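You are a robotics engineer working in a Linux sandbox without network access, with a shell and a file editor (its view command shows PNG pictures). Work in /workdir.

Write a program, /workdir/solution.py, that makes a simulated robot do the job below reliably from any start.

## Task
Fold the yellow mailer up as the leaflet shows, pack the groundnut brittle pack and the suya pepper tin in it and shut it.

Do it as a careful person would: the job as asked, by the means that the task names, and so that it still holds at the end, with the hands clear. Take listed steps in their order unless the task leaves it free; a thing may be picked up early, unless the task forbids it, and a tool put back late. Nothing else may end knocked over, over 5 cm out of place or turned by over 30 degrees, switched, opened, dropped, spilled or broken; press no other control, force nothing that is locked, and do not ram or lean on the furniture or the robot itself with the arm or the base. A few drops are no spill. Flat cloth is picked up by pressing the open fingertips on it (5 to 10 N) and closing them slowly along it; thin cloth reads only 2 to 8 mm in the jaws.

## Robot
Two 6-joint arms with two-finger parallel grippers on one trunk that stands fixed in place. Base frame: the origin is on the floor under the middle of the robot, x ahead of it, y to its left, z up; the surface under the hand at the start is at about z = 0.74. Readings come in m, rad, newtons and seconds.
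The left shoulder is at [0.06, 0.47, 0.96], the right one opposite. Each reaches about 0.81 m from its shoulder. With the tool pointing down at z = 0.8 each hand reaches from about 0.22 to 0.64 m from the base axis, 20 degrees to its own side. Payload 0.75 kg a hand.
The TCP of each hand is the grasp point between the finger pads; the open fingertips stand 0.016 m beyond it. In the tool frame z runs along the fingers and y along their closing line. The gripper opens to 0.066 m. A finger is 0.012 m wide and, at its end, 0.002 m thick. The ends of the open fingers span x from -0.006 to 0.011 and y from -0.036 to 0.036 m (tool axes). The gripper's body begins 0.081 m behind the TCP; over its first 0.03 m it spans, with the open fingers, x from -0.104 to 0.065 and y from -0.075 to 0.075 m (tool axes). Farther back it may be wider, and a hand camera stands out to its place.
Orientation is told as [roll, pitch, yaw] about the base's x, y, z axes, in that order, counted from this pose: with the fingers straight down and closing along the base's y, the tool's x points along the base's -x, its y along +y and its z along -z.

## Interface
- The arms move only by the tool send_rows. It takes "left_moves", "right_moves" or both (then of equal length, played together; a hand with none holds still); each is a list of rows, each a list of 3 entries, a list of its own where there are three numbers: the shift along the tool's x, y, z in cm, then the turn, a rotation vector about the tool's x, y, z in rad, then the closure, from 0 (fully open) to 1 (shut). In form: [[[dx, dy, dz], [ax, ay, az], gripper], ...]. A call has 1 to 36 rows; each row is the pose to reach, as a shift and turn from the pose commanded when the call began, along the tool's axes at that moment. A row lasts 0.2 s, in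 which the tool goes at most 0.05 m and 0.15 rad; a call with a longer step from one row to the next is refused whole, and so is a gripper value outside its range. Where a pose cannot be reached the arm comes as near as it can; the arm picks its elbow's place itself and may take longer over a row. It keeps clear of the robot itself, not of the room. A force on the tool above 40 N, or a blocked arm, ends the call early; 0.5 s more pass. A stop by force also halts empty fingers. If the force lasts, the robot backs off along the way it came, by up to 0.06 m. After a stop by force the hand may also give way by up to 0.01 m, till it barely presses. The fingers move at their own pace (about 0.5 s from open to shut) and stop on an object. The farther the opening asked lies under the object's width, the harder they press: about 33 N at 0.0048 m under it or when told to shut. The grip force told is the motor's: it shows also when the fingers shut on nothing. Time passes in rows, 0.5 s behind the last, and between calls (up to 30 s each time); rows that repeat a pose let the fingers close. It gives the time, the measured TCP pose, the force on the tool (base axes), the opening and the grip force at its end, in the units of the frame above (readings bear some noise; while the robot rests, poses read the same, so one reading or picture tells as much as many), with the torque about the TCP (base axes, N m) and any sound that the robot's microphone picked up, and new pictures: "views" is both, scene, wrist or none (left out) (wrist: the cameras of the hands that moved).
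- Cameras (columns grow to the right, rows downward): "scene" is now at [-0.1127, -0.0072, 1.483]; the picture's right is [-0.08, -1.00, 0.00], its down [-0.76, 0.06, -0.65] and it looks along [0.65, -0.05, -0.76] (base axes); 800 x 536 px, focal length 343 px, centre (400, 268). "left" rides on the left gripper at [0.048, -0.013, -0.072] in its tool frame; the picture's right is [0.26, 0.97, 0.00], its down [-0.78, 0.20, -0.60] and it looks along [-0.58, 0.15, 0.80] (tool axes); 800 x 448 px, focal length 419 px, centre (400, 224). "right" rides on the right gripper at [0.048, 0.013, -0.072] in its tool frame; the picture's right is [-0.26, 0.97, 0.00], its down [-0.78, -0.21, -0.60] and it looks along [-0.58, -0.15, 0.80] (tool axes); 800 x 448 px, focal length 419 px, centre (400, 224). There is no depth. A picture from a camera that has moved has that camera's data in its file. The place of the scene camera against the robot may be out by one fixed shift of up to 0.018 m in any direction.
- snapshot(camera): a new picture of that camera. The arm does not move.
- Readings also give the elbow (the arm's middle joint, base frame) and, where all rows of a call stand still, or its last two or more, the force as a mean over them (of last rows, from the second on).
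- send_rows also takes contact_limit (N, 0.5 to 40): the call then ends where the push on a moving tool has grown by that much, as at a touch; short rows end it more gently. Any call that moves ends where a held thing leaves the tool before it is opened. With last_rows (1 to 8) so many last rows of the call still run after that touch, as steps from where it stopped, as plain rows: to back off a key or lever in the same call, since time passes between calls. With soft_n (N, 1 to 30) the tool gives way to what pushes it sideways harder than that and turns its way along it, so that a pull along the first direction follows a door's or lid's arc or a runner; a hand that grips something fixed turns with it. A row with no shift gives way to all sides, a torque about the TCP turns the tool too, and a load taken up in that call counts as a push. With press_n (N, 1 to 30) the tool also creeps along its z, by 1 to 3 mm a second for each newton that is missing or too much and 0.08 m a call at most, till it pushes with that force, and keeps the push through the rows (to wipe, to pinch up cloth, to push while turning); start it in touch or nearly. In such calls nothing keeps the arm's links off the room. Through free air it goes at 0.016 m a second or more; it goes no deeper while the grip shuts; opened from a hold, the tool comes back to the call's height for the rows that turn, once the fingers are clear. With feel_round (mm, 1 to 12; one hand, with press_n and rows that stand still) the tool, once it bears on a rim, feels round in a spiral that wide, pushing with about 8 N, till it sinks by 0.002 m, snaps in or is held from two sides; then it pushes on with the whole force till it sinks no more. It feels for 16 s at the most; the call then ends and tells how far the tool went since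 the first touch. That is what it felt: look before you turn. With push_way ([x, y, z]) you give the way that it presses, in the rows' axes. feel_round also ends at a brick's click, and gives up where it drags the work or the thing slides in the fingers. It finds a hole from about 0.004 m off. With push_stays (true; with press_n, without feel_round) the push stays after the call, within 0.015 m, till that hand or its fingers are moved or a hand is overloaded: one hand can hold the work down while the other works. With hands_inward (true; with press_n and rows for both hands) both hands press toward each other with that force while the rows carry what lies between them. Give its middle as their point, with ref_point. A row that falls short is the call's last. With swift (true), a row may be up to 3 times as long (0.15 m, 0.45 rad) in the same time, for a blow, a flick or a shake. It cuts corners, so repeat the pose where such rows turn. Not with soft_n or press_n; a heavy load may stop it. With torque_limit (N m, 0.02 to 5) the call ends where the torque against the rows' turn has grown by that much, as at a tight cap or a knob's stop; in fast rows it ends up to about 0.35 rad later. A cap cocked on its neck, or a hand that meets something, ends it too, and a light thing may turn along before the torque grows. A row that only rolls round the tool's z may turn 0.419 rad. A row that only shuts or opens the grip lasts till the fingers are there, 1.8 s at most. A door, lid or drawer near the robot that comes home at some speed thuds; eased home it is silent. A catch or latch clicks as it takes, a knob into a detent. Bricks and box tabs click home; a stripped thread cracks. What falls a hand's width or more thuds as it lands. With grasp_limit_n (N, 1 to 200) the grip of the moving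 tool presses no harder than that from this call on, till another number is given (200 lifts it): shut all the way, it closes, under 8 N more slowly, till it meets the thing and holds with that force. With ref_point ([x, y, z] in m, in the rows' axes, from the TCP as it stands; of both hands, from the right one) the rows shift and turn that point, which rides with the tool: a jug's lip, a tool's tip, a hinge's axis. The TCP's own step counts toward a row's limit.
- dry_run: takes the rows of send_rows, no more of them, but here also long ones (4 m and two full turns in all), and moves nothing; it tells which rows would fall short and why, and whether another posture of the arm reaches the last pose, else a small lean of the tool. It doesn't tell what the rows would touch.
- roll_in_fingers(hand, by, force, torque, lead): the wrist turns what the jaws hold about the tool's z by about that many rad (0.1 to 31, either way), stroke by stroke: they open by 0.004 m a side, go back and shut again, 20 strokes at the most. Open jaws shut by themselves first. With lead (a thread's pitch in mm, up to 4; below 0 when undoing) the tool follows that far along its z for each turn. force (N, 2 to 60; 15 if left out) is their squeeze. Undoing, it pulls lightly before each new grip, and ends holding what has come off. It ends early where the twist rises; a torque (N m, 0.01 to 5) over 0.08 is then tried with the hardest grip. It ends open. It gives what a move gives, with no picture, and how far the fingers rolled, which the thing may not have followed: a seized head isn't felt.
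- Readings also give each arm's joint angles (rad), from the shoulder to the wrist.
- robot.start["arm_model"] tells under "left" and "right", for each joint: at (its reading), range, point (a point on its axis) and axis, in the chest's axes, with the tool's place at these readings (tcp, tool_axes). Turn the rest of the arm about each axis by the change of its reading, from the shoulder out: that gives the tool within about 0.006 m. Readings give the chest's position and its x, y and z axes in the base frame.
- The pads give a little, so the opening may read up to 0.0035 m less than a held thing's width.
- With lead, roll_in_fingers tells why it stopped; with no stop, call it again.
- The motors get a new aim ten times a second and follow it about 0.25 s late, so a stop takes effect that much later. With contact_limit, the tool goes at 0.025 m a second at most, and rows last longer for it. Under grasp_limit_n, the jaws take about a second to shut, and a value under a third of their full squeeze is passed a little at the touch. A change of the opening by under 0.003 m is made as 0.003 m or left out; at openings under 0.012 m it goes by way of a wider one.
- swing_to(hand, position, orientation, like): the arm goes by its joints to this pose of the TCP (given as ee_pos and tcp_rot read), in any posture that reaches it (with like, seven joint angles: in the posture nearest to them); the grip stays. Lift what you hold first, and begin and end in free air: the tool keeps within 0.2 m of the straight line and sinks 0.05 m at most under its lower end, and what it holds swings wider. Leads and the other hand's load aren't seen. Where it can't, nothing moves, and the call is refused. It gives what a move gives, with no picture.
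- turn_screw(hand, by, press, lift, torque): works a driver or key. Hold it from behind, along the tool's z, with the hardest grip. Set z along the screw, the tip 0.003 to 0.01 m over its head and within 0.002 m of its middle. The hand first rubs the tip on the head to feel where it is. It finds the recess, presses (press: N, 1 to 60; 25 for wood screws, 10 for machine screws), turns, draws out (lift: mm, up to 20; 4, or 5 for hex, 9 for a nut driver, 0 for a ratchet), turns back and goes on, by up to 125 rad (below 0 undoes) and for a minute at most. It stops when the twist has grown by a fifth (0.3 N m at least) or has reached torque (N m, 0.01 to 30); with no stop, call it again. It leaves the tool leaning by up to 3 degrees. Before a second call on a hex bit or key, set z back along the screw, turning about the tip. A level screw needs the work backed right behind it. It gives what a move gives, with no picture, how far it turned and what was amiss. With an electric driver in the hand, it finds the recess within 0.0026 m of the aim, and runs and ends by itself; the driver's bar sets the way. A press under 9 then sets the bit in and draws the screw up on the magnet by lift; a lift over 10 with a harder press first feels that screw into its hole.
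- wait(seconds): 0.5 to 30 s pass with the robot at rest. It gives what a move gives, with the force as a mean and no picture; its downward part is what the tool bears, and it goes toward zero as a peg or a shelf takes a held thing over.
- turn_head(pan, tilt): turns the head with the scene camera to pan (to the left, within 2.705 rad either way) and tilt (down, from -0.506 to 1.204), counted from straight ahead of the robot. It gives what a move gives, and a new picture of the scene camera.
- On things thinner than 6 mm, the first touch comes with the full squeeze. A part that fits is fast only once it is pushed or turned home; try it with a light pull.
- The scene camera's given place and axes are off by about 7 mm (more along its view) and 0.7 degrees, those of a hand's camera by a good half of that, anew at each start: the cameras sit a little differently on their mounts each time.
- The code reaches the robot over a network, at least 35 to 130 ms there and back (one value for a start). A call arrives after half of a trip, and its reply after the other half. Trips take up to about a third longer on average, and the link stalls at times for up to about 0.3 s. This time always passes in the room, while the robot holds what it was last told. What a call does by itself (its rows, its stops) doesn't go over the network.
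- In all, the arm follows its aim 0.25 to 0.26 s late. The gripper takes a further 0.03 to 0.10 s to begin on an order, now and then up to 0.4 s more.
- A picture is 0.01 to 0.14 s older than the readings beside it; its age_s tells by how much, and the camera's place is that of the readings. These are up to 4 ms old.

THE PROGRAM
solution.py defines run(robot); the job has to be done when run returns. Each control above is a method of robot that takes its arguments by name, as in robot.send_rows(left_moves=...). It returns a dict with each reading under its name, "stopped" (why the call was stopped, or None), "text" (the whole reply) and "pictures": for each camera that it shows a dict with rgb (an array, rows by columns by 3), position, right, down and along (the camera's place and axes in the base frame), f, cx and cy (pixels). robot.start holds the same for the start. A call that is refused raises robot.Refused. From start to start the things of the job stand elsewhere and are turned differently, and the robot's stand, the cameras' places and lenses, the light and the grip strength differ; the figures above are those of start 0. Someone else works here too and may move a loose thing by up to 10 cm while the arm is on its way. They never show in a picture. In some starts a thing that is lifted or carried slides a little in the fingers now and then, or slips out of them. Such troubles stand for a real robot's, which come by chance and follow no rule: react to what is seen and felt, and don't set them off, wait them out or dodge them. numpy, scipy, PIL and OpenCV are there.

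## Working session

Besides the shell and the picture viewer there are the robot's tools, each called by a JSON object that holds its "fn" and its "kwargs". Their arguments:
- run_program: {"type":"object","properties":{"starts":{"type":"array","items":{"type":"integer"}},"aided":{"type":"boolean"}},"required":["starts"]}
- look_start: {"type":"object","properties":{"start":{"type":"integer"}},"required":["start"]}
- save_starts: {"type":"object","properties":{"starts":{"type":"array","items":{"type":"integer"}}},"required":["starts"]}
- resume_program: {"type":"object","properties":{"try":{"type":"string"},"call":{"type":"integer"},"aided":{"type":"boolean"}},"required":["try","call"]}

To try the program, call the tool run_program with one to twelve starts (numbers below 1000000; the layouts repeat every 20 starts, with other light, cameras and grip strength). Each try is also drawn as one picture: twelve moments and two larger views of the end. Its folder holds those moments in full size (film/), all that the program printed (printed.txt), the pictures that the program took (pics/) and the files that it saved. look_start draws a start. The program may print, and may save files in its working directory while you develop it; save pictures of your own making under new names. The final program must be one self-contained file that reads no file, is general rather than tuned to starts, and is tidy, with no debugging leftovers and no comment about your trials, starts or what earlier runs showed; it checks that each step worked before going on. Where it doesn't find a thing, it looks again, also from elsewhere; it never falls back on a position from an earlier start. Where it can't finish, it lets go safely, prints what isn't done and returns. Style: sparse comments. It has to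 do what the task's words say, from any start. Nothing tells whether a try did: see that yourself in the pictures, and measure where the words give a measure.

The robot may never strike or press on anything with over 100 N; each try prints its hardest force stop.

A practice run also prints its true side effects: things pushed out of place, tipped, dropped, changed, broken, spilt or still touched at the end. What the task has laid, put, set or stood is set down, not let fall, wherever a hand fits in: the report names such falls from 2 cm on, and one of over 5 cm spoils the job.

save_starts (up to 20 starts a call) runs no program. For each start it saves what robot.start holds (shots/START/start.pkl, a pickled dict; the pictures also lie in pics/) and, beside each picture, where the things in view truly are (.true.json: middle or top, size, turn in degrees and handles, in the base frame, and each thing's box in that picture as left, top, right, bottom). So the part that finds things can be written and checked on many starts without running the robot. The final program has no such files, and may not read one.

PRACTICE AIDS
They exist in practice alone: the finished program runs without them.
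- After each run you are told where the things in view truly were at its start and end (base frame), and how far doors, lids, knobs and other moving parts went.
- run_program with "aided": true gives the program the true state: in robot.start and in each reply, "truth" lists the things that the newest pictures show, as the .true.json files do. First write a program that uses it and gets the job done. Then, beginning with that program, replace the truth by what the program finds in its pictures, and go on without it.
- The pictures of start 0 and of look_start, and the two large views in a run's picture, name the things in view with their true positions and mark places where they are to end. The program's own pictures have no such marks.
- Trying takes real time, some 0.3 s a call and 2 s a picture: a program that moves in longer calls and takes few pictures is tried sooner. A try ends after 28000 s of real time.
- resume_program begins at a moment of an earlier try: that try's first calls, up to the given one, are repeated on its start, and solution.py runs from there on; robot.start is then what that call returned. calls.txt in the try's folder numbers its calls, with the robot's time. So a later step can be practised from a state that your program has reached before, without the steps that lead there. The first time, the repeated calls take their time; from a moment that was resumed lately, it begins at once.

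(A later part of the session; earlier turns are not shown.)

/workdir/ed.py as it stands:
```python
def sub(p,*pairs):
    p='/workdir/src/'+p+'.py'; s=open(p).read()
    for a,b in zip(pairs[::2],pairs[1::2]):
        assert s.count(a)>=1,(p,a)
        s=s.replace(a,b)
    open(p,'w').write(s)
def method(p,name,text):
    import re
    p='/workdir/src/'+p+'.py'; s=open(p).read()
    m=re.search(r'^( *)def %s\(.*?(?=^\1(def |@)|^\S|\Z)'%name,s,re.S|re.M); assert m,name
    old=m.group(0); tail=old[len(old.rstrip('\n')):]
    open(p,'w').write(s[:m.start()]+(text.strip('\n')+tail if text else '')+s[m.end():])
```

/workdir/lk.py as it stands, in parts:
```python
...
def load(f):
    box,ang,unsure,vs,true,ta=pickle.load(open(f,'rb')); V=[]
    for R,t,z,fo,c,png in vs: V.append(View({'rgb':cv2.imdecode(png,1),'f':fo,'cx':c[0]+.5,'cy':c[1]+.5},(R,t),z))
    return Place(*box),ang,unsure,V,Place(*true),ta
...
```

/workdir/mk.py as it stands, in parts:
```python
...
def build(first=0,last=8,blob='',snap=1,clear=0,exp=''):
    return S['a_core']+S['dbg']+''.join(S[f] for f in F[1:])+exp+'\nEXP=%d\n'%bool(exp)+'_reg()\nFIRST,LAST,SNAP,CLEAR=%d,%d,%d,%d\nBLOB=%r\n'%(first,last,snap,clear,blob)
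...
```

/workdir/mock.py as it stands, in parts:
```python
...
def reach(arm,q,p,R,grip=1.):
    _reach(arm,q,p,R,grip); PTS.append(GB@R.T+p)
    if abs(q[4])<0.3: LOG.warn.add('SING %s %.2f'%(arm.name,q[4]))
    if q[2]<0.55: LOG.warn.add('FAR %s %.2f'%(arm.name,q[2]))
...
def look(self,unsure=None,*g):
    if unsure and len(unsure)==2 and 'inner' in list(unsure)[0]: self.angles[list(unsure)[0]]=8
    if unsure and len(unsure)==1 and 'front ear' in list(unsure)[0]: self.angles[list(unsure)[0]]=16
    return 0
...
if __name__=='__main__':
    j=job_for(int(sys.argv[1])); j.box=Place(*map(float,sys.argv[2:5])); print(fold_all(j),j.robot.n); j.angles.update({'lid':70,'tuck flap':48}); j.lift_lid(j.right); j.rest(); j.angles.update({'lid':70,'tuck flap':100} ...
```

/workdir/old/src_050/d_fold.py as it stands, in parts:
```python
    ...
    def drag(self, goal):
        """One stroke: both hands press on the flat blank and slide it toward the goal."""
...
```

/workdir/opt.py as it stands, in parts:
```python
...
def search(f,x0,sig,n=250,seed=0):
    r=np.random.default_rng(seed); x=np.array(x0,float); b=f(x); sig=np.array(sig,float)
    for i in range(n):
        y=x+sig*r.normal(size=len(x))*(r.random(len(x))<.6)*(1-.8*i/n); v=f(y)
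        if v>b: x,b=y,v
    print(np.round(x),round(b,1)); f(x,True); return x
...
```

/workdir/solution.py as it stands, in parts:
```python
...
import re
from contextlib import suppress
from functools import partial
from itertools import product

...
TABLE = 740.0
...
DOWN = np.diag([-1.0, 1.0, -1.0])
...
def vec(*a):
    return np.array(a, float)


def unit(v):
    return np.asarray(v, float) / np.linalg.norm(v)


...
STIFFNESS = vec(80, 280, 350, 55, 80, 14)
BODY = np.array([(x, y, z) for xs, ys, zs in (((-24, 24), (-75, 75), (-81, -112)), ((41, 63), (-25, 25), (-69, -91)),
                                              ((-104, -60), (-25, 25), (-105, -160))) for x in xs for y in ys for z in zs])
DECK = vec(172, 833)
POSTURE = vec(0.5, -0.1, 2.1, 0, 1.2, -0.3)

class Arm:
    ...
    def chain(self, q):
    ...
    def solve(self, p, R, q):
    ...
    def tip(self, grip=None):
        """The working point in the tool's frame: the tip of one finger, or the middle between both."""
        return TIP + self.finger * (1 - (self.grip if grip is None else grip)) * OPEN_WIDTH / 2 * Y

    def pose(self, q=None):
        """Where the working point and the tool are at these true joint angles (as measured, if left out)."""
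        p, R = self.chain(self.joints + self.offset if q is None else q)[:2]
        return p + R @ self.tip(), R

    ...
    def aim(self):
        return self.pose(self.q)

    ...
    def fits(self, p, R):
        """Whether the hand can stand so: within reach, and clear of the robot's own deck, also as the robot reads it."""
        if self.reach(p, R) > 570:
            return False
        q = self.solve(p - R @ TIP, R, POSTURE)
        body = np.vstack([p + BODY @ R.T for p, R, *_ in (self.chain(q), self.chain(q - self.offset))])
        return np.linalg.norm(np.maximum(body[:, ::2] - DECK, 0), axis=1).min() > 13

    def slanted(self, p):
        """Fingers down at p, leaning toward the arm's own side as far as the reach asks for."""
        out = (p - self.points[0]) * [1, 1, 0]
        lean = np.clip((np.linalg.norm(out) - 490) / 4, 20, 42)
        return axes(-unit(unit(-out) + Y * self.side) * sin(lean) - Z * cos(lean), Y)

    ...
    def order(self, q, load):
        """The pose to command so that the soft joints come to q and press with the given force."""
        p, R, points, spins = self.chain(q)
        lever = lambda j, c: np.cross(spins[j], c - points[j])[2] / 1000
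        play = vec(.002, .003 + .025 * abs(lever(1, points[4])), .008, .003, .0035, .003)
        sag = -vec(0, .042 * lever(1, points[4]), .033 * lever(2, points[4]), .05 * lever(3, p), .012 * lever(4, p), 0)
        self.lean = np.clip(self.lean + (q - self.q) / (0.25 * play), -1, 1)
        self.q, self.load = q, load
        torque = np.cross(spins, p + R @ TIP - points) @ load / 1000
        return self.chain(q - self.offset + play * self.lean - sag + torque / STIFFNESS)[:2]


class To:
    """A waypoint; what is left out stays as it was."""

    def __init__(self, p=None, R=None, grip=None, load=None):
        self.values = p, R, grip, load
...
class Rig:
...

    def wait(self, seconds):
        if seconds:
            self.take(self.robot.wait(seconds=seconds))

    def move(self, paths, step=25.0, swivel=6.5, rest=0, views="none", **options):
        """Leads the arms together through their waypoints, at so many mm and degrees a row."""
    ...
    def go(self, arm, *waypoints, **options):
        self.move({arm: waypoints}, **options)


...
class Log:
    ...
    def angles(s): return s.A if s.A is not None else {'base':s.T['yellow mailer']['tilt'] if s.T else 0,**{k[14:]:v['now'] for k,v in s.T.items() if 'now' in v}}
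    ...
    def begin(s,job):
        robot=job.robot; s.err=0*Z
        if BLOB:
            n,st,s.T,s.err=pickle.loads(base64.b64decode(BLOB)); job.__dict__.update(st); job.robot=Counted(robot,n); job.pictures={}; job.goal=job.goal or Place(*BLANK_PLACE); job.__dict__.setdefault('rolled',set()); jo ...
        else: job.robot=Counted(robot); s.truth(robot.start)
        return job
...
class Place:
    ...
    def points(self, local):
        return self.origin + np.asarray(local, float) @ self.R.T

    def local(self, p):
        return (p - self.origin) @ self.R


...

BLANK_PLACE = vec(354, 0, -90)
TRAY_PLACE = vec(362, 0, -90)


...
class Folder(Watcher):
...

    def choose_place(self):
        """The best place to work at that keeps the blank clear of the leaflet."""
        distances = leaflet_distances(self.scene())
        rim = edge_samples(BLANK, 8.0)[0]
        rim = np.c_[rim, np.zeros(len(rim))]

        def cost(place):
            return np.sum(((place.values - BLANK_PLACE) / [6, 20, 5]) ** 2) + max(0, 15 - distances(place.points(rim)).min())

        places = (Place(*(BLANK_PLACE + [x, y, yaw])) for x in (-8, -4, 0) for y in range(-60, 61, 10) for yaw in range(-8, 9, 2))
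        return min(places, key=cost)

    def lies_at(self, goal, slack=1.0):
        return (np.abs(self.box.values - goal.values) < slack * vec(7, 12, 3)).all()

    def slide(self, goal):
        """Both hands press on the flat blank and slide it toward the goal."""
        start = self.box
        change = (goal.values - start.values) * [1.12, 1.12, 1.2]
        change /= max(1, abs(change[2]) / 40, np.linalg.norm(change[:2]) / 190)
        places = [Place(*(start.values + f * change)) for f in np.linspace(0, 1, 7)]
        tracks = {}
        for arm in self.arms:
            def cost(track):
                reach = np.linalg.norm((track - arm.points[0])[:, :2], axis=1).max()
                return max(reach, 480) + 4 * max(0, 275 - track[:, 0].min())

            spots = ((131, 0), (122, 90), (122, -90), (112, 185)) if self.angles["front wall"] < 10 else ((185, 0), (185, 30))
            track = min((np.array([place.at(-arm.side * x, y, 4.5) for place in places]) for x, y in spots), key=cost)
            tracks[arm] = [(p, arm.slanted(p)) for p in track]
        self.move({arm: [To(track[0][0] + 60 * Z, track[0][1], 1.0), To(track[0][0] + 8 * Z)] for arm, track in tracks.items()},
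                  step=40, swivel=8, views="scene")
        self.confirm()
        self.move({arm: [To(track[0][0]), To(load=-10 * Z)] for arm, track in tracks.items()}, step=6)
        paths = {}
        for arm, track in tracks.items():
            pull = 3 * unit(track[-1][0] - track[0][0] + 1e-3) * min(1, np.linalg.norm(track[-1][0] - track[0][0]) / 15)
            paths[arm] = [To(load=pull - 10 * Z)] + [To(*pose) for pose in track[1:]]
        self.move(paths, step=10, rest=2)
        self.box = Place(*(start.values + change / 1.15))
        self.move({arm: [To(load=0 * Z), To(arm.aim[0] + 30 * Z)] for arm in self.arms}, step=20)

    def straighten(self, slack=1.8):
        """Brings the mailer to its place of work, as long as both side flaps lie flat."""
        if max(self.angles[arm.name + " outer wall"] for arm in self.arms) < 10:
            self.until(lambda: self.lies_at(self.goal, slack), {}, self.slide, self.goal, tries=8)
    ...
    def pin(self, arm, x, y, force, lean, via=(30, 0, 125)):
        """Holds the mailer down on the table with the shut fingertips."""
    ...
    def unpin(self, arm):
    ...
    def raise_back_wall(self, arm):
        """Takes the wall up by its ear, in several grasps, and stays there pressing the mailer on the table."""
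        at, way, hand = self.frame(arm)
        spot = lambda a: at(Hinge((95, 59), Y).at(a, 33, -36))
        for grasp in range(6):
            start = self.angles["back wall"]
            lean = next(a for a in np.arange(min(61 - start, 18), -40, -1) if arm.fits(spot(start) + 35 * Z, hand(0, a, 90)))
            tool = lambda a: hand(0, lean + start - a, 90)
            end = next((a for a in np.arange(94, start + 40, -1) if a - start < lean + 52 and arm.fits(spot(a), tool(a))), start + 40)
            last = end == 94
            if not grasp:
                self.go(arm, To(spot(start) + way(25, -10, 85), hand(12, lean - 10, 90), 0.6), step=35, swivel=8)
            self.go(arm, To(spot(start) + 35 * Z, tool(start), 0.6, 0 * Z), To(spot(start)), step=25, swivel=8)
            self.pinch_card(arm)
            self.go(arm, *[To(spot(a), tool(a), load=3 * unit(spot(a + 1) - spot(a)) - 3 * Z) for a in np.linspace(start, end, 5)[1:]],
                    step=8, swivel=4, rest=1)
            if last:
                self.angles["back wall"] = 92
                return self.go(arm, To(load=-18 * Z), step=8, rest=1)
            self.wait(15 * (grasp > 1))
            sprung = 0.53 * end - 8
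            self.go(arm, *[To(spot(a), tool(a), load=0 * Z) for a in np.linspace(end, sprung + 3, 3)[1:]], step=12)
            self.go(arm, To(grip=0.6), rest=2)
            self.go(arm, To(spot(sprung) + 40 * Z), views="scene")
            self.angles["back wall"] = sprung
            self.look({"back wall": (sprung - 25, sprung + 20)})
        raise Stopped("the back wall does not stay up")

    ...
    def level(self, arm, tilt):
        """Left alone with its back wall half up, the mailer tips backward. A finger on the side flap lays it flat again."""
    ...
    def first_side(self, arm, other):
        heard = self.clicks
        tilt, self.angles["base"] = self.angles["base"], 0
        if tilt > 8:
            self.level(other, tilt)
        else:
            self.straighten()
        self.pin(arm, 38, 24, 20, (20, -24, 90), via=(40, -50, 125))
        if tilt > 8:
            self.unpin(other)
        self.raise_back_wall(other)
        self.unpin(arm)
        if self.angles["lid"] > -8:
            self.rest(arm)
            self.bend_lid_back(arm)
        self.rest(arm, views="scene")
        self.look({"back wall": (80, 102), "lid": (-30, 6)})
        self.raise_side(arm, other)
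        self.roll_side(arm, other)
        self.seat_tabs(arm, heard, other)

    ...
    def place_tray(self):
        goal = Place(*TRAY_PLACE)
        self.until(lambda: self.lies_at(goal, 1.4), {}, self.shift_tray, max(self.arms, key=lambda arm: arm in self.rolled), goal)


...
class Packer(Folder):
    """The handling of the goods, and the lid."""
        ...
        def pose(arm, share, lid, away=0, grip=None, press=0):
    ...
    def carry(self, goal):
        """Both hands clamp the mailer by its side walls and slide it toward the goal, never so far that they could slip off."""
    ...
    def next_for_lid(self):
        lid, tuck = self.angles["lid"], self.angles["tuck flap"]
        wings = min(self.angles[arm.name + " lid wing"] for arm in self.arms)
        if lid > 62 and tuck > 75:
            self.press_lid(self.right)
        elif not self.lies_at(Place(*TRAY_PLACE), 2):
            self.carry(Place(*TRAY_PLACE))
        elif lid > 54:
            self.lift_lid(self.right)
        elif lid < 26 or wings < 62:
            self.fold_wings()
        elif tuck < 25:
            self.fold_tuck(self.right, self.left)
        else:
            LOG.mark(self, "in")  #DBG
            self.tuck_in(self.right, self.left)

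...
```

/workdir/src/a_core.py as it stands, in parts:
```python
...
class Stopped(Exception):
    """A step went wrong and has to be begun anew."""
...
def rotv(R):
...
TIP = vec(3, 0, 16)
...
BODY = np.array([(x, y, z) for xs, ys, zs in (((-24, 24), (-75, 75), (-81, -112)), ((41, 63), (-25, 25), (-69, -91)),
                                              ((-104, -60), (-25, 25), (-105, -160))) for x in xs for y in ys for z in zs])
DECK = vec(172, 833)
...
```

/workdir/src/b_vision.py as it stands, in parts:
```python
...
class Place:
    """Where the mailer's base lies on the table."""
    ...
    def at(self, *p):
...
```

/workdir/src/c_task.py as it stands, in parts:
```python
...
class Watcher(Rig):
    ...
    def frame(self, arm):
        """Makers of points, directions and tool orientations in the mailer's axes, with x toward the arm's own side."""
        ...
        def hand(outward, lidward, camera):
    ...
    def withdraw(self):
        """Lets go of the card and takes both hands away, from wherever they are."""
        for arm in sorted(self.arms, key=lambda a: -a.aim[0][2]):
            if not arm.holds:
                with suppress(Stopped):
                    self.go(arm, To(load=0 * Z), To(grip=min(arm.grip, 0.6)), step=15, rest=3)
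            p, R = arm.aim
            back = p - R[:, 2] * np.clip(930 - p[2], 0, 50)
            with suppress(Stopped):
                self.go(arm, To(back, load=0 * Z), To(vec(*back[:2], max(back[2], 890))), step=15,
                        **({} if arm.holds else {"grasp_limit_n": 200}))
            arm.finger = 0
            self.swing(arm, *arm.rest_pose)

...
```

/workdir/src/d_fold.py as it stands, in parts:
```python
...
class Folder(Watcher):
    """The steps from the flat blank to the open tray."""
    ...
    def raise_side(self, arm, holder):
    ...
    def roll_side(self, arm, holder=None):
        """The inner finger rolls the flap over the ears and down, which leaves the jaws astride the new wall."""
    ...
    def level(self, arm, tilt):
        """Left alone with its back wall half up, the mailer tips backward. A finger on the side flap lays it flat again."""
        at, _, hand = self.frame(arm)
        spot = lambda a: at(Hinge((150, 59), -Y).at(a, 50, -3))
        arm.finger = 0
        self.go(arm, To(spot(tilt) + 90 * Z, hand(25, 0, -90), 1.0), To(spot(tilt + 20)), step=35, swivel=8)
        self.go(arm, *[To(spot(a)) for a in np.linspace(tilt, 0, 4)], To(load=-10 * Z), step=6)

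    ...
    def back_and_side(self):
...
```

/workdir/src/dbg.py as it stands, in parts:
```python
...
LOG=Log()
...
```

```bash
cd /workdir && cat > x.py <<'E'
def experiment(job):
    def dry(arm, poses):
        p0, R0 = arm.told
        return job.robot.dry_run(**{arm.name + "_moves": [[(R0.T @ (p - p0) / 10).tolist(), rotv(R0.T @ R).tolist(), arm.grip] for p, R in poses]})
    def metric(p, R):
        d = (p + BODY @ R.T)[:, ::2] - DECK; n = np.linalg.norm(np.maximum(d, 0), axis=1); k = n.argmin()
        return '%.0f %s %s' % (n[k], d[k].round(), BODY[k])
    shown = 0
    for arm in job.arms:
        for yaw in (-90, -80, -100):
          for lean, cam, out, z in ((-25, 90, 0, 34), (-35, 90, 0, 34), (-45, 90, 0, 34), (10, -90, 12, 20), (0, 180, 20, 25)):
            job.box = Place(354, 0, yaw); at, way, hand = job.frame(arm); R = hand(out, lean, cam)
            poses = [(at(95, y, z) - R @ TIP, R) for y in np.arange(40, -170, -6)]
            r = dry(arm, poses); t = r['text']
            if shown < 1: LOG(list(r), t[:900]); shown += 1
            m = re.search(r'rows? (\d+)', t)
            k = int(m.group(1)) - 1 if m else None
            LOG(arm.name, yaw, lean, cam, 'first short', k, metric(*poses[k]) if m else '')
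E
python3 mk.py exp 5 077_start121 x.py
```

```text
runs/077_start121 ['== checkpoint 5 call 104 t 280.2 clicks 0\n']
1919 lines
```

{"fn": "resume_program", "kwargs": {"try": "077_start121", "call": 104, "aided": true}}

```text
start 121: the program ran to its end; ended at 283 s after 30 calls; force stops 0; side effects: none; picture: runs/082_start121/film.png
truly, at the start (base frame, m): yellow mailer middle [0.319, 0.087, 0.741], turned -100.0 degrees; groundnut brittle pack middle [0.526, -0.193, 0.749], turned -97.0 degrees; yellow mailer inside top [0.323, 0.086, 0.743], turned -100.0 degrees; suya pepper tin middle [0.56, 0.285, 0.749], turned 7.0 degrees; yellow mailer left outer wall middle [0.341, 0.216, 0.741], turned to -0.0 degrees (shut 90.0, open 0.0); yellow mailer left wall top middle [0.347, 0.251, 0.741], turned to 0.0 degrees (shut 90.0, open 0.0); yellow mailer left back ear middle [0.428, 0.191, 0.741], turned to 0.0 degrees (shut 90.0, open 0.0); yellow mailer left inner wall middle [0.353, 0.286, 0.741], turned to 0.0 degrees (shut 90.0, open 0.0); yellow mailer left front ear middle [0.25, 0.221, 0.741], turned to -0.0 degrees (shut 90.0, open 0.0); yellow mailer back wall middle [0.409, 0.071, 0.741], turned to -0.0 degrees (shut 90.0, open 0.0); yellow mailer left lid wing middle [0.517, 0.166, 0.741], turned to 0.0 degrees (shut 90.0, open 0.0); yellow mailer right outer wall middle [0.297, -0.042, 0.741], turned to -0.0 degrees (shut 90.0, open 0.0); yellow mailer right wall top middle [0.291, -0.078, 0.741], turned to 0.0 degrees (shut 90.0, open 0.0); yellow mailer front wall middle [0.229, 0.102, 0.741], turned to 0.0 degrees (shut 90.0, open 0.0); yellow mailer right inner wall middle [0.285, -0.112, 0.741], turned to 0.0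 degrees (shut 90.0, open 0.0); yellow mailer right front ear middle [0.21, -0.018, 0.741], turned to -0.0 degrees (shut 90.0, open 0.0)
truly, at the end (base frame, m): yellow mailer middle [0.356, 0.0, 0.742], turned -90.0 degrees; groundnut brittle pack middle [0.394, -0.458, 0.749], turned -97.0 degrees; yellow mailer inside top [0.36, 0.0, 0.743], turned -90.0 degrees; suya pepper tin middle [0.39, 0.456, 0.749], turned 37.0 degrees; yellow mailer left inner wall middle [0.356, 0.203, 0.742], turned to -0.0 degrees (shut 90.0, open 0.0); yellow mailer right inner wall middle [0.355, -0.202, 0.742], turned to 0.1 degrees (shut 90.0, open 0.0); yellow mailer left wall top middle [0.356, 0.167, 0.742], turned to 0.1 degrees (shut 90.0, open 0.0); yellow mailer right wall top middle [0.355, -0.166, 0.742], turned to 0.8 degrees (shut 90.0, open 0.0); yellow mailer left outer wall middle [0.356, 0.131, 0.742], turned to 0.0 degrees (shut 90.0, open 0.0); yellow mailer right outer wall middle [0.355, -0.131, 0.742], turned to 0.0 degrees (shut 90.0, open 0.0); yellow mailer left front ear middle [0.322, 0.095, 0.774], turned to 91.7 degrees (shut 90.0, open 0.0); yellow mailer right front ear middle [0.321, -0.094, 0.774], turned to 91.2 degrees (shut 90.0, open 0.0); yellow mailer left back ear middle [0.446, 0.096, 0.768], turned to 88.4 degrees (shut 90.0, open 0.0); yellow mailer right back ear middle [0.446, -0.095, 0.768], turned to 90.1 degrees (shut 90.0, open 0.0); yellow mailer right lid wing middle [0.537, -0.111, 0.742], turned to 0.0 degrees (shut 90.0, open 0.0); yellow mailer left lid wing middle [0.538, 0.111, 0.742], turned to 0.2 degrees (shut 90.0, open 0.0)
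truly, parts that move: yellow mailer left outer wall turns from 90 (shut) to 0 (open) degrees: -0 at the start, -0 to -0 on the way, 0 at the end; yellow mailer left wall top turns from 90 (shut) to 0 (open) degrees: 0 at the start, 0 to 0.1 on the way, 0.1 at the end; yellow mailer left back ear turns from 90 (shut) to 0 (open) degrees: 0 at the start, 0 to 88.4 on the way, 88.4 at the end; yellow mailer left inner wall turns from 90 (shut) to 0 (open) degrees: 0 at the start, 0 to 0 on the way, -0 at the end; yellow mailer left front ear turns from 90 (shut) to 0 (open) degrees: -0 at the start, -0 to 91.7 on the way, 91.7 at the end; yellow mailer back wall turns from 90 (shut) to 0 (open) degrees: -0 at the start, -0 to -0 on the way, -0 at the end; yellow mailer left lid wing turns from 90 (shut) to 0 (open) degrees: 0 at the start, 0 to 0.2 on the way, 0.2 at the end; yellow mailer right outer wall turns from 90 (shut) to 0 (open) degrees: -0 at the start, -0 to -0 on the way, 0 at the end
The mailer is folded, packed and shut.
```

```bash
cd /workdir && cat runs/082*/log.txt | cut -c1-1100
```

```text
['stopped', 'text', 'left hand would fall short', 'truth', 'pictures'] left hand would fall short: row 13, 14, 15, 16, 17, 18, 19, 20, 21, 22, 23, 24, 25, 26, 27, 28, 29, 30, 31, 32, 33, 34, 35 (row 13: the arm would meet the robot's body; short by 0.006 m and 0.0 rad; no clear posture reaches the last pose from here)
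left -90 -25 90 first short 12 6 [2. 5.] [-104  -25 -105]
left -90 -35 90 first short 8 17 [ 17. -21.] [-104  -25 -105]
left -90 -45 90 first short 7 0 [-20. -10.] [-104  -25 -160]
left -90 10 -90 first short None 
left -90 0 180 first short 27 14 [-15.  14.] [-24  75 -81]
left -80 -25 90 first short 9 6 [2. 5.] [-104  -25 -105]
left -80 -35 90 first short 5 16 [ 16. -21.] [-104  -25 -105]
left -80 -45 90 first short 5 0 [-26. -10.] [-104  -25 -160]
left -80 10 -90 first short 30 10 [-3. 10.] [ 41  25 -69]
left -80 0 180 first short 23 14 [-15.  14.] [-24  75 -81]
left -100 -25 90 first short 15 5 [-1.  5.] [-104   25 -105]
left -100 -35 90 first short 11 14 [ 14. -21.] [-104   25 -105]
left -100 -45 90 first short 10 0 [-14. -10.] [-104  -25 -160]
left -100 10 -90 first short None 
left -100 0 180 first short 30 14 [-3. 14.] [-24  75 -81]
right -90 -25 90 first short 12 6 [2. 5.] [-104  -25 -105]
right -90 -35 90 first short 8 17 [ 17. -21.] [-104  -25 -105]
right -90 -45 90 first short 8 0 [-26. -10.] [-104  -25 -160]
right -90 10 -90 first short None 
right -90 0 180 first short 27 14 [-15.  14.] [-24 -75 -81]
right -80 -25 90 first short 15 5 [-1.  5.] [-104  -25 -105]
right -80 -35 90 first short 11 14 [ 14. -21.] [-104  -25 -105]
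right -80 -45 90 first short 10 0 [-23. -10.] [-104  -25 -160]
right -80 10 -90 first short None 
right -80 0 180 first short 31 14 [-9. 14.] [-24 -75 -81]
right -100 -25 90 first short 9 6 [2. 5.] [-104   25 -105]
right -100 -35 90 first short 6 10 [ 10. -21.] [-104   25 -105]
right -100 -45 90 first short 5 0 [-17. -10.] [-104  -25 -160]
right -100 10 -90 first short 30 10 [-3. 10.] [ 41 -25 -69]
right -100 0 180 first short 23 14 [-15.  14.] [-24 -75 -81]
```

```bash
cd /workdir && ./lg 077_start121 140 | awk '/checkpoint 5 /,/checkpoint flap/' | grep "raise_back_wall:14\|back_wall:12\|look" | head -12; cat > e1.py <<'E'
from ed import *
method('a_core','fits','')
sub('a_core','''BODY = np.array([(x, y, z) for xs, ys, zs in (((-24, 24), (-75, 75), (-81, -112)), ((41, 63), (-25, 25), (-69, -91)),
                                              ((-104, -60), (-25, 25), (-105, -160))) for x in xs for y in ys for z in zs])
DECK = vec(172, 833)
''','',
'''    def slanted(self, p):''','''    def misread(self, p):
        """How far the hand, when it stands upright over p, is from where the robot takes it to be."""
        q = self.solve(p, DOWN, POSTURE)
        (p, R), (read_p, read_R) = self.chain(q)[:2], self.chain(q - self.offset)[:2]
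        return p - read_p - 100 * (R - read_R)[:, 2]

    def slanted(self, p):''',
'''        return self.chain(q - self.offset + play * self.lean - sag + torque / STIFFNESS)[:2]
''','''        return self.chain(q - self.offset + play * self.lean - sag + torque / STIFFNESS)[:2]

    def row(self, p, R, grip):
        """A commanded pose as the robot takes it: counted from the last one."""
        p0, R0 = self.told
        return [(R0.T @ (p - p0) / 10).tolist(), rotv(R0.T @ R).tolist(), grip]
''',
'''                p0, R0 = arm.told
                moves[arm.name + "_moves"] = [[(R0.T @ (p - p0) / 10).tolist(), rotv(R0.T @ R).tolist(), grip]
                                              for p, R, grip in rows[arm][first:first + 36]]
''','''                moves[arm.name + "_moves"] = [arm.row(*row) for row in rows[arm][first:first + 36]]
''',
'''    def wait(self, seconds):''','''    def free_poses(self, arm, poses):
        """How many of these poses, each with its load, the robot would go through before its own body is in the way."""
        model = copy(arm)
        rows = [model.row(*model.order(model.solve(p - R @ arm.tip(), R, model.q), load), arm.grip) for p, R, load in poses]
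        short = re.search(r"fall short: row (\\d+)", self.robot.dry_run(**{arm.name + "_moves": rows})["text"])
        return int(short[1]) - 1 if short else len(poses)

    def wait(self, seconds):''',
'from contextlib import suppress\n','from contextlib import suppress\nfrom copy import copy\n')
method('d_fold','lies_at','''
    def lies_at(self, goal, slack=1.0):
        """The mailer may lie a little too far off, but hardly too near: the hands would meet the robot's body."""
        miss = self.box.values - goal.values
        return miss[0] > -6 and (np.abs(miss) < slack * vec(7, 12, 3)).all()
''')
sub('d_fold','''        paths = {}
        for arm, track in tracks.items():
            pull = 3 * unit(track[-1][0] - track[0][0] + 1e-3) * min(1, np.linalg.norm(track[-1][0] - track[0][0]) / 15)
            paths[arm] = [To(load=pull - 10 * Z)] + [To(*pose) for pose in track[1:]]
        self.move(paths, step=10, rest=2)
''','''        self.drag(tracks)
''',
'''    def slide(self, goal):''','''    def drag(self, tracks):
        """Takes the card along under the fingertips."""
        paths = {}
        for arm, track in tracks.items():
            way = track[-1][0] - track[0][0]
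            paths[arm] = [To(load=3 * way / max(np.linalg.norm(way), 15) - 10 * Z)] + [To(*pose) for pose in track[1:]]
        self.move(paths, step=10, rest=2)

    def slide(self, goal):''',
'''        def cost(place):
            return np.sum(((place.values - BLANK_PLACE) / [6, 20, 5]) ** 2) + max(0, 15 - distances(place.points(rim)).min())

        places = (Place(*(BLANK_PLACE + [x, y, yaw])) for x in (-8, -4, 0) for y in range(-60, 61, 10) for yaw in range(-8, 9, 2))
        return min(places, key=cost)
''','''        best = self.work_place(BLANK_DISTANCE).values

        def cost(shift):
            return np.sum((shift / vec(6, 20, 5)) ** 2) + max(0, 15 - distances(Place(*(best + shift)).points(rim)).min())

        return Place(*(best + min(product((-4, 0), range(-60, 61, 10), range(-8, 9, 2)), key=cost)))
''',
'''    def choose_place(self):''','''    def work_place(self, distance):
        """The lid toward the far side, and the middle so far ahead of the robot by its own reckoning."""
        return Place(distance + np.mean([arm.misread(vec(distance, 0, TABLE))[0] for arm in self.arms]), 0, -90)

    def choose_place(self):''',
'''BLANK_PLACE = vec(354, 0, -90)
TRAY_PLACE = vec(362, 0, -90)
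''','''BLANK_DISTANCE = 354
TRAY_DISTANCE = 362
''','goal = Place(*TRAY_PLACE)','goal = self.work_place(TRAY_DISTANCE)',
'''            lean = next(a for a in np.arange(min(61 - start, 18), -40, -1) if arm.fits(spot(start) + 35 * Z, hand(0, a, 90)))
            tool = lambda a: hand(0, lean + start - a, 90)
            end = next((a for a in np.arange(94, start + 40, -1) if a - start < lean + 52 and arm.fits(spot(a), tool(a))), start + 40)
            last = end == 94
''','''            leans = np.arange(min(61 - start, 18), -40, -1)
            lean = next((a for a in leans if arm.reach(spot(start) + 35 * Z, hand(0, a, 90)) < 570), leans[-1])
            arc = lambda a, down=3: (spot(a), hand(0, lean + start - a, 90), 3 * unit(spot(a + 1) - spot(a)) - down * Z)
            tool = lambda a: arc(a)[1]
''',
'''            self.go(arm, *[To(spot(a), tool(a), load=3 * unit(spot(a + 1) - spot(a)) - 3 * Z) for a in np.linspace(start, end, 5)[1:]],
                    step=8, swivel=4, rest=1)
            if last:
''','''            ends = np.linspace(start, min(94, start + lean + 52), 30)
            end = ends[max(0, self.free_poses(arm, [arc(a + 1, 18 if a == 94 else 3) for a in ends]) - 1)]
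            LOG("arc", start, lean, end)  #DBG
            self.go(arm, *[To(p, R, load=load) for p, R, load in map(arc, np.linspace(start, end, 5)[1:])],
                    step=8, swivel=4, rest=1)
            if end == 94:
''',
'''        tilt, self.angles["base"] = self.angles["base"], 0
        if tilt > 8:
            self.level(other, tilt)
        else:
            self.straighten()
        self.pin(arm, 38, 24, 20, (20, -24, 90), via=(40, -50, 125))
        if tilt > 8:
            self.unpin(other)
''','''        begun = self.angles["back wall"] > 15
        tilt, self.angles["base"] = self.angles["base"], 0
        if begun:
            self.level(other, tilt)
        else:
            self.straighten()
        self.pin(arm, 38, 24, 20, (20, -24, 90), via=(40, -50, 125))
        if begun:
            self.drag({a: [a.aim, (self.goal.points(self.box.local(a.aim[0])), a.aim[1])] for a in self.arms})
            self.move({a: [To(a.pose()[0], load=-10 * Z)] for a in self.arms}, step=10)
            self.go(arm, To(load=-20 * Z), step=10)
            self.unpin(other)
            self.look()
''')
sub('e_pack','''        elif not self.lies_at(Place(*TRAY_PLACE), 2):
            self.carry(Place(*TRAY_PLACE))''','''        elif not self.lies_at(self.work_place(TRAY_DISTANCE), 2):
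            self.carry(self.work_place(TRAY_DISTANCE))''')
sub('dbg','job.goal=job.goal or Place(*BLANK_PLACE); ','')
E
python3 e1.py; sed -i "s/j.carry(Place(\*TRAY_PLACE))/j.carry(j.work_place(362))/" mock.py; python3 mock.py 0 354 0 -90 | head -8; python3 - <<'E'
import sys,pickle,glob,numpy as np,mk
g={'__name__':'sol0'}; exec(compile(mk.build(snap=0),'solution.py','exec'),g); globals().update({k:v for k,v in g.items() if k[0]!='_'})
for f in sorted(glob.glob('runs/07[67]*/state_4.pkl')):
    n,st,T,err=pickle.load(open(f,'rb')); j=Packer.__new__(Packer); j.__dict__.update(st)
    print(f[9:17],'err %.1f'%err[0],['%.1f'%a.misread(vec(354,0,740))[0] for a in j.arms],j.goal.values,end='; ')
E
```

```text
  look2 r0 q0.87 o0.94 (361 0 -90) d(0.2 -0.8 0.0) 
109 raise_back_wall:12 |L p(-96 92 37) e(-1 -0 -1) F(1 1 3) w26   
111 raise_back_wall:14 |L p(-96 44 46) e(-1 -1 -3) F(1 3 6) w2   # M(356 2 741)y-89 t0 B=58 
  look1 r0 q0.93 o0.95 (362 3 -90) d(-0.6 0.3 -1.0) B=21/22
115 raise_back_wall:12 |L p(-96 78 48) e(-1 1 1) F(1 1 3) w26   
117 raise_back_wall:14 |L p(-93 25 39) e(2 -3 1) F(-0 -1 11) w2  DECK left 13  # B=84 lbe=90 
  look1 r0 q0.91 o0.96 (361 3 -90) d(-0.3 -0.4 -0.9) B=33/34
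121 raise_back_wall:12 |L p(-95 67 52) e(0 0 2) F(2 1 3) w26   
123 raise_back_wall:14 |L p(-94 20 34) e(1 -3 -0) F(-0 0 10) w2   # B=91 lbe=91 
  look1 r0 q0.93 o0.95 (361 3 -90) d(-0.8 -0.1 -0.1) B=45/45
128 raise_back_wall:12 |L p(-95 56 51) e(0 -1 1) F(1 1 2) w26   
130 raise_back_wall:14 |L p(-94 19 32) e(1 -2 -0) F(-2 -1 12) w2   # M(356 2 741)y-89 t0 B=92 lbe=90 
[89, 89, 148, 78, 48, 113] 195
pin:6 SING right 0.28
pin:7 SING right 0.27
raise_back_wall:17 DECK left 0
raise_back_wall:24 DECK left 8
unpin:2 SING right 0.27
roll_side:14 SING right 0.28
roll_side:14 SING left 0.29
start104 err 10.0 ['5.0', '6.9'] [354.   0. -90.]; start109 err -5.3 ['-5.0', '-1.2'] [354.   0. -90.]; start111 err 1.7 ['-1.0', '-0.9'] [354.   0. -90.]; start113 err -2.5 ['2.9', '1.0'] [354.   0. -90.]; start114 err 4.4 ['2.6', '-2.5'] [354. -10. -92.]; start115 err -0.5 ['-2.4', '-0.7'] [354.   0. -90.]; start120 err 2.3 ['2.7', '-1.2'] [354.   0. -90.]; start121 err 5.5 ['-1.2', '5.6'] [354.   0. -90.]; start122 err 1.1 ['-3.3', '4.1'] [354.   0. -90.]; start123 err 3.5 ['-3.0', '0.1'] [354.   0. -90.]; start125 err -5.1 ['-3.0', '2.4'] [354.   0. -90.]; start126 err -1.2 ['-2.4', '-1.5'] [354. -40. -98.]; start127 err 2.2 ['5.4', '1.7'] [354.   0. -90.]; start128 err 0.5 ['1.3', '-1.5'] [354.   0. -90.]; start130 err 3.3 ['-3.5', '1.5'] [354. -10. -92.]; start132 err 3.5 ['-2.1', '5.0'] [354.   0. -90.]; start136 err -0.6 ['1.6', '1.3'] [354.   0. -90.]; start137 err -0.1 ['-0.3', '-1.5'] [354.   0. -90.]; 
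```

```bash
cd /workdir && cat > x.py <<'E'
def experiment(job):
    real = Folder.first_side; done = []
    def first(self, arm, other):
        if done: return real(self, arm, other)
        done.append(1)
        self.raise_side(arm, other)
        if ROLL: self.roll_side(arm, other)
        raise Stopped("forced")
    Folder.first_side = first
    try: job.back_and_side()
    except Failed as e: LOG("FAILED", e)
ROLL = 0
E
python3 mk.py exp flap_right 077_start121 x.py
```

```text
runs/077_start121 ['== checkpoint flap_right call 137 t 374.4 clicks 0\n']
1938 lines
```

{"fn": "resume_program", "kwargs": {"try": "077_start121", "call": 137, "aided": true}}

```text
start 121: the program ran to its end; ended at 487 s after 52 calls; force stops 0; side effects: none; picture: runs/083_start121/film.png
truly, at the start (base frame, m): yellow mailer middle [0.319, 0.087, 0.741], turned -100.0 degrees; groundnut brittle pack middle [0.526, -0.193, 0.749], turned -97.0 degrees; yellow mailer inside top [0.323, 0.086, 0.743], turned -100.0 degrees; suya pepper tin middle [0.56, 0.285, 0.749], turned 7.0 degrees; yellow mailer left outer wall middle [0.341, 0.216, 0.741], turned to -0.0 degrees (shut 90.0, open 0.0); yellow mailer left wall top middle [0.347, 0.251, 0.741], turned to 0.0 degrees (shut 90.0, open 0.0); yellow mailer left back ear middle [0.428, 0.191, 0.741], turned to 0.0 degrees (shut 90.0, open 0.0); yellow mailer left inner wall middle [0.353, 0.286, 0.741], turned to 0.0 degrees (shut 90.0, open 0.0); yellow mailer left front ear middle [0.25, 0.221, 0.741], turned to -0.0 degrees (shut 90.0, open 0.0); yellow mailer back wall middle [0.409, 0.071, 0.741], turned to -0.0 degrees (shut 90.0, open 0.0); yellow mailer left lid wing middle [0.517,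 0.166, 0.741], turned to 0.0 degrees (shut 90.0, open 0.0); yellow mailer right outer wall middle [0.297, -0.042, 0.741], turned to -0.0 degrees (shut 90.0, open 0.0); yellow mailer right wall top middle [0.291, -0.078, 0.741], turned to 0.0 degrees (shut 90.0, open 0.0); yellow mailer front wall middle [0.229, 0.102, 0.741], turned to 0.0 degrees (shut 90.0, open 0.0); yellow mailer right inner wall middle [0.285, -0.112, 0.741], turned to 0.0 degrees (shut 90.0, open 0.0); yellow mailer right front ear middle [0.21, -0.018, 0.741], turned to -0.0 degrees (shut 90.0, open 0.0)
truly, at the end (base frame, m): yellow mailer middle [0.347, -0.016, 0.742], turned -86.0 degrees; groundnut brittle pack middle [0.394, -0.458, 0.749], turned -97.0 degrees; yellow mailer inside top [0.351, -0.015, 0.743], turned -86.0 degrees; suya pepper tin middle [0.39, 0.456, 0.749], turned 37.0 degrees; yellow mailer right inner wall middle [0.358, -0.186, 0.816], turned to 2.5 degrees (shut 90.0, open 0.0); yellow mailer right wall top middle [0.356, -0.164, 0.788], turned to 7.0 degrees (shut 90.0, open 0.0); yellow mailer left inner wall middle [0.334, 0.186, 0.742], turned to -0.0 degrees (shut 90.0, open 0.0); yellow mailer right outer wall middle [0.355, -0.138, 0.763], turned to 42.3 degrees (shut 90.0, open 0.0); yellow mailer left wall top middle [0.336, 0.151, 0.742], turned to 0.3 degrees (shut 90.0, open 0.0); yellow mailer right front ear middle [0.316, -0.117, 0.776], turned to 81.2 degrees (shut 90.0, open 0.0); yellow mailer right back ear middle [0.417, -0.106, 0.782], turned to 90.0 degrees (shut 90.0, open 0.0); yellow mailer left outer wall middle [0.338, 0.115, 0.742], turned to 0.0 degrees (shut 90.0, open 0.0); yellow mailer left front ear middle [0.304, 0.076, 0.776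], turned to 90.9 degrees (shut 90.0, open 0.0); yellow mailer left back ear middle [0.405, 0.084, 0.782], turned to 88.2 degrees (shut 90.0, open 0.0); yellow mailer right lid wing middle [0.512, -0.116, 0.813], turned to -1.4 degrees (shut 90.0, open 0.0); yellow mailer left lid wing middle [0.497, 0.105, 0.813], turned to 0.2 degrees (shut 90.0, open 0.0)
truly, parts that move: yellow mailer left outer wall turns from 90 (shut) to 0 (open) degrees: -0 at the start, -0 to 2.6 on the way, 0 at the end; yellow mailer left wall top turns from 90 (shut) to 0 (open) degrees: 0 at the start, 0 to 0.3 on the way, 0.3 at the end; yellow mailer left back ear turns from 90 (shut) to 0 (open) degrees: 0 at the start, 0 to 90.2 on the way, 88.2 at the end; yellow mailer left inner wall turns from 90 (shut) to 0 (open) degrees: 0 at the start, 0 to 0 on the way, -0 at the end; yellow mailer left front ear turns from 90 (shut) to 0 (open) degrees: -0 at the start, -0 to 91.5 on the way, 90.9 at the end; yellow mailer back wall turns from 90 (shut) to 0 (open) degrees: -0 at the start, -0 to 92.3 on the way, 41.9 at the end; yellow mailer left lid wing turns from 90 (shut) to 0 (open) degrees: 0 at the start, 0 to 0.2 on the way, 0.2 at the end; yellow mailer right outer wall turns from 90 (shut) to 0 (open) degrees: -0 at the start, -0 to 90.4 on the way, 42.3 at the end
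The mailer is folded, packed and shut.
```

```bash
cd /workdir && ./lg 083 150 | awk '/STOPPED/,0' | grep "look\|drag\|first_side\|arc\|wall:17\|STOP\|FAIL\|click\|roll_side:1[0-9]" | head -30
```

```text
STOPPED forced
  look1 ..r35 q0.94 o0.93 (347 -3 -81) d(-0.2 -5.4 -0.4) base=31/32 B=30/42 lid=-1/-13 ro=43/44 rt=8/7 ri=4/3
  look2 r0 q0.92 o0.91 (343 -4 -81) d(-0.7 1.0 -0.2) 
159 drag:6 |L p(-145 38 2) e(3 -10 -3) F(-5 -11 13) w0 |R p(39 29 4) e(-1 0 -0) F(3 -4 14) w0   # M(345 -5 741)y-84 t0 ro=43 
160 first_side:11 |L p(-145 38 2) e(-0 0 0) F(1 3 15) w0 |R p(38 29 4) e(-0 -0 -0) F(6 -5 17) w0   
161 first_side:12 |R p(38 29 5) e(-0 -1 0) F(3 -4 22) w0   
  look1 r0 q0.84 o0.89 (352 -4 -84) d(-0.8 1.2 -0.4) 
STOPPED out of reach
  look1 r0 q0.95 o0.92 (349 -11 -84) d(-0.6 -0.2 -0.5) base=1/0 B=42/42 lid=-13/-13 ro=41/43 rt=11/7 ri=2/2
  look2 r0 q0.93 o0.92 (349 -11 -84) d(-0.7 -0.4 -0.4) 
177 drag:6 |L p(-154 20 2) e(5 -10 -3) F(-2 -9 12) w0 |R p(34 29 4) e(4 3 -1) F(9 -5 15) w0   # M(348 -7 741)y-86 t0 ro=42 
178 first_side:11 |L p(-154 21 2) e(-1 1 0) F(-2 -1 20) w0 |R p(34 30 5) e(-0 1 1) F(-4 1 12) w0   
179 first_side:12 |R p(33 29 5) e(-0 0 1) F(-7 5 18) w0   
  look1 r0 q0.93 o0.90 (354 -7 -87) d(0.0 0.1 -0.7) 
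STOPPED out of reach
  look1 r0 q0.95 o0.92 (353 -15 -86) d(-1.0 0.3 -0.5) base=1/0 B=50/42 lid=-22/-13 ro=40/42 rt=11/7 ri=3/2
FAILED it did not work in 3 tries
```

```bash
cd /workdir && ./lg 083 330 | grep -A7 "^161 " | tail -6; grep -n "dry_run" runs/083*/calls.txt | head; grep "^arc" runs/083*/log.txt
```

```text
  look1 r0 q0.84 o0.89 (352 -4 -84) d(-0.8 1.2 -0.4) 
164 raise_back_wall:11 |L p(-143 50 131) e(-23 -9 -4) F(-6 -4 0) w21  REACH left 0 [0.7 0.4 1.6 0.2 1.  3.2] left hand out of reach, approached as far as the arm can: row 18 (row 18: joint 6 at its end (1 is at the shoulder); short by 0.006 m and 0.157 rad) # M(345 -4 741)y-84 t0 
STOPPED out of reach
168 withdraw:5 |R p(27 21 10) e(-9 -2 5) F(1 -3 5) w26   # M(345 -7 741)y-84 t0 
169 withdraw:9 |R p(53 5 149) e(1 0 -1) F(1 1 -5) w26   # M(344 -12 741)y-84 t0 tuck=-1 rfe=81 ri=2 
  look1 r0 q0.95 o0.92 (349 -11 -84) d(-0.6 -0.2 -0.5) base=1/0 B=42/42 lid=-13/-13 ro=41/43 rt=11/7 ri=2/2
```

```bash
cd /workdir && cat > e1.py <<'E'
from ed import *
sub('d_fold','To(spot(tilt) + 90 * Z, hand(25, 0, -90), 1.0)','To(spot(tilt) + 90 * Z, hand(25, 0, 90), 1.0)')
sub('c_task','''To(grip=min(arm.grip, 0.6)), step=15, rest=3)''','''To(grip=min(arm.grip, 0.6 if arm.width > 0.8 else 1)), step=15, rest=3)''')
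E
python3 e1.py; sed -i 's/^ROLL = 0/ROLL = 1/' x.py; python3 mk.py exp flap_right 077_start121 x.py
```

```text
runs/077_start121 ['== checkpoint flap_right call 137 t 374.4 clicks 0\n']
1938 lines
```

{"fn": "resume_program", "kwargs": {"try": "077_start121", "call": 137, "aided": true}}

```text
start 121: the program ran to its end; ended at 470 s after 27 calls; force stops 0; side effects: none; picture: runs/084_start121/film.png
truly, at the start (base frame, m): yellow mailer middle [0.319, 0.087, 0.741], turned -100.0 degrees; groundnut brittle pack middle [0.526, -0.193, 0.749], turned -97.0 degrees; yellow mailer inside top [0.323, 0.086, 0.743], turned -100.0 degrees; suya pepper tin middle [0.56, 0.285, 0.749], turned 7.0 degrees; yellow mailer left outer wall middle [0.341, 0.216, 0.741], turned to -0.0 degrees (shut 90.0, open 0.0); yellow mailer left wall top middle [0.347, 0.251, 0.741], turned to 0.0 degrees (shut 90.0, open 0.0); yellow mailer left back ear middle [0.428, 0.191, 0.741], turned to 0.0 degrees (shut 90.0, open 0.0); yellow mailer left inner wall middle [0.353, 0.286, 0.741], turned to 0.0 degrees (shut 90.0, open 0.0); yellow mailer left front ear middle [0.25, 0.221, 0.741], turned to -0.0 degrees (shut 90.0, open 0.0); yellow mailer back wall middle [0.409, 0.071, 0.741], turned to -0.0 degrees (shut 90.0, open 0.0); yellow mailer left lid wing middle [0.517, 0.166, 0.741], turned to 0.0 degrees (shut 90.0, open 0.0); yellow mailer right outer wall middle [0.297, -0.042, 0.741], turned to -0.0 degrees (shut 90.0, open 0.0); yellow mailer right wall top middle [0.291, -0.078, 0.741], turned to 0.0 degrees (shut 90.0, open 0.0); yellow mailer front wall middle [0.229, 0.102, 0.741], turned to 0.0 degrees (shut 90.0, open 0.0); yellow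 mailer right inner wall middle [0.285, -0.112, 0.741], turned to 0.0 degrees (shut 90.0, open 0.0); yellow mailer right front ear middle [0.21, -0.018, 0.741], turned to -0.0 degrees (shut 90.0, open 0.0)
truly, at the end (base frame, m): yellow mailer middle [0.301, -0.303, 0.775], turned -74.0 degrees; yellow mailer inside top [0.305, -0.302, 0.774], turned -74.0 degrees; suya pepper tin middle [0.39, 0.456, 0.749], turned 37.0 degrees; yellow mailer left lid wing middle [0.433, -0.148, 0.75], turned to 0.2 degrees (shut 90.0, open 0.0); yellow mailer left back ear middle [0.346, -0.19, 0.773], turned to 87.6 degrees (shut 90.0, open 0.0); yellow mailer lid middle [0.464, -0.255, 0.749], turned to -13.6 degrees (shut 90.0, open 0.0); yellow mailer tuck flap middle [0.546, -0.231, 0.744], turned to -0.4 degrees (shut 90.0, open 0.0); yellow mailer left front ear middle [0.264, -0.216, 0.821], turned to 90.7 degrees (shut 90.0, open 0.0); yellow mailer back wall middle [0.378, -0.28, 0.747], turned to 43.9 degrees (shut 90.0, open 0.0); yellow mailer front wall middle [0.269, -0.313, 0.835], turned to 86.4 degrees (shut 90.0, open 0.0); yellow mailer left outer wall middle [0.264, -0.177, 0.775], turned to 0.5 degrees (shut 90.0, open 0.0); yellow mailer right inner wall middle [0.373, -0.4, 0.836], turned to 37.7 degrees (shut 90.0, open 0.0); yellow mailer left wall top middle [0.254, -0.143, 0.776], turned to 0.9 degrees (shut 90.0, open 0.0); yellow mailer left inner wall middle [0.245, -0.109, 0.777], turned to 1.0 degrees (shut 90.0, open 0.0); yellow mailer right back ear middle [0.4, -0.374, 0.773], turned to 87.2 degrees (shut 90.0, open 0.0); yellow mailer right lid wing middle [0.496, -0.362, 0.748], turned to -1.4 degrees (shut 90.0, open 0.0)
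truly, parts that move: yellow mailer left outer wall turns from 90 (shut) to 0 (open) degrees: -0 at the start, -2.2 to 2.6 on the way, 0.5 at the end; yellow mailer left wall top turns from 90 (shut) to 0 (open) degrees: 0 at the start, 0 to 0.9 on the way, 0.9 at the end; yellow mailer left back ear turns from 90 (shut) to 0 (open) degrees: 0 at the start, 0 to 90.4 on the way, 87.6 at the end; yellow mailer left inner wall turns from 90 (shut) to 0 (open) degrees: 0 at the start, 0 to 1 on the way, 1 at the end; yellow mailer left front ear turns from 90 (shut) to 0 (open) degrees: -0 at the start, -0 to 91.5 on the way, 90.7 at the end; yellow mailer back wall turns from 90 (shut) to 0 (open) degrees: -0 at the start, -0 to 92.3 on the way, 43.9 at the end; yellow mailer left lid wing turns from 90 (shut) to 0 (open) degrees: 0 at the start, 0 to 0.2 on the way, 0.2 at the end; yellow mailer right outer wall turns from 90 (shut) to 0 (open) degrees: -0 at the start, -0 to 90.4 on the way, 49.6 at the end
The mailer is folded, packed and shut.
```

```bash
cd /workdir && ./lg 084 170 | awk '/STOPPED/,0' | grep "look\|drag\|withdraw\|arc\|wall:17\|STOP\|FAIL\|click\|roll_side:1[0-9]" | head -30
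```

```text
STOPPED forced
156 withdraw:5 |L p(-94 22 37) e(1 2 2) F(4 3 -3) w26   # M(359 -2 741)y-89 t0 B=86 lbe=88 rbe=89 lo=0 rt=97 ri=64 
157 withdraw:9 |L p(-96 -3 151) e(-1 0 1) F(1 1 -5) w26   # lid=-14 tuck=-1 ri=65 
159 withdraw:5 |R p(73 -6 13) e(-3 -1 1) F(-2 -0 6) w28   # rt=96 
160 withdraw:9 |R p(77 -29 149) e(1 -1 -1) F(0 -0 -6) w29   # M(329 -18 837)y-86 t24 B=85 lo=1 rt=94 ri=66 
161 withdraw:12 |R p(334 -34 184) e(1 1 -6) F(-3 6 -1) w31   # M(300 -259 874)y-70 t28 F=86 lo=-2 rt=92 ri=71 
  look1 ..r130 q0.49 o0.66 NOTHING
163 look_again:5 |L p(-199 -6 249) e(-0 1 -1) F(-4 -5 -3) w66 |R p(202 -9 250) e(1 -1 -0) F(5 -5 -1) w66   # li=1 
  look3 ..r130 q0.38 o0.62 NOTHING
164 look_again:5 |L p(-149 124 241) e(-1 1 1) F(-4 -7 -1) w66 |R p(152 122 240) e(-0 -0 -0) F(5 -7 -2) w66   # tuck=0 
  look3 ..r130 q0.50 o0.61 NOTHING
FAILED the mailer is not to be made out
```

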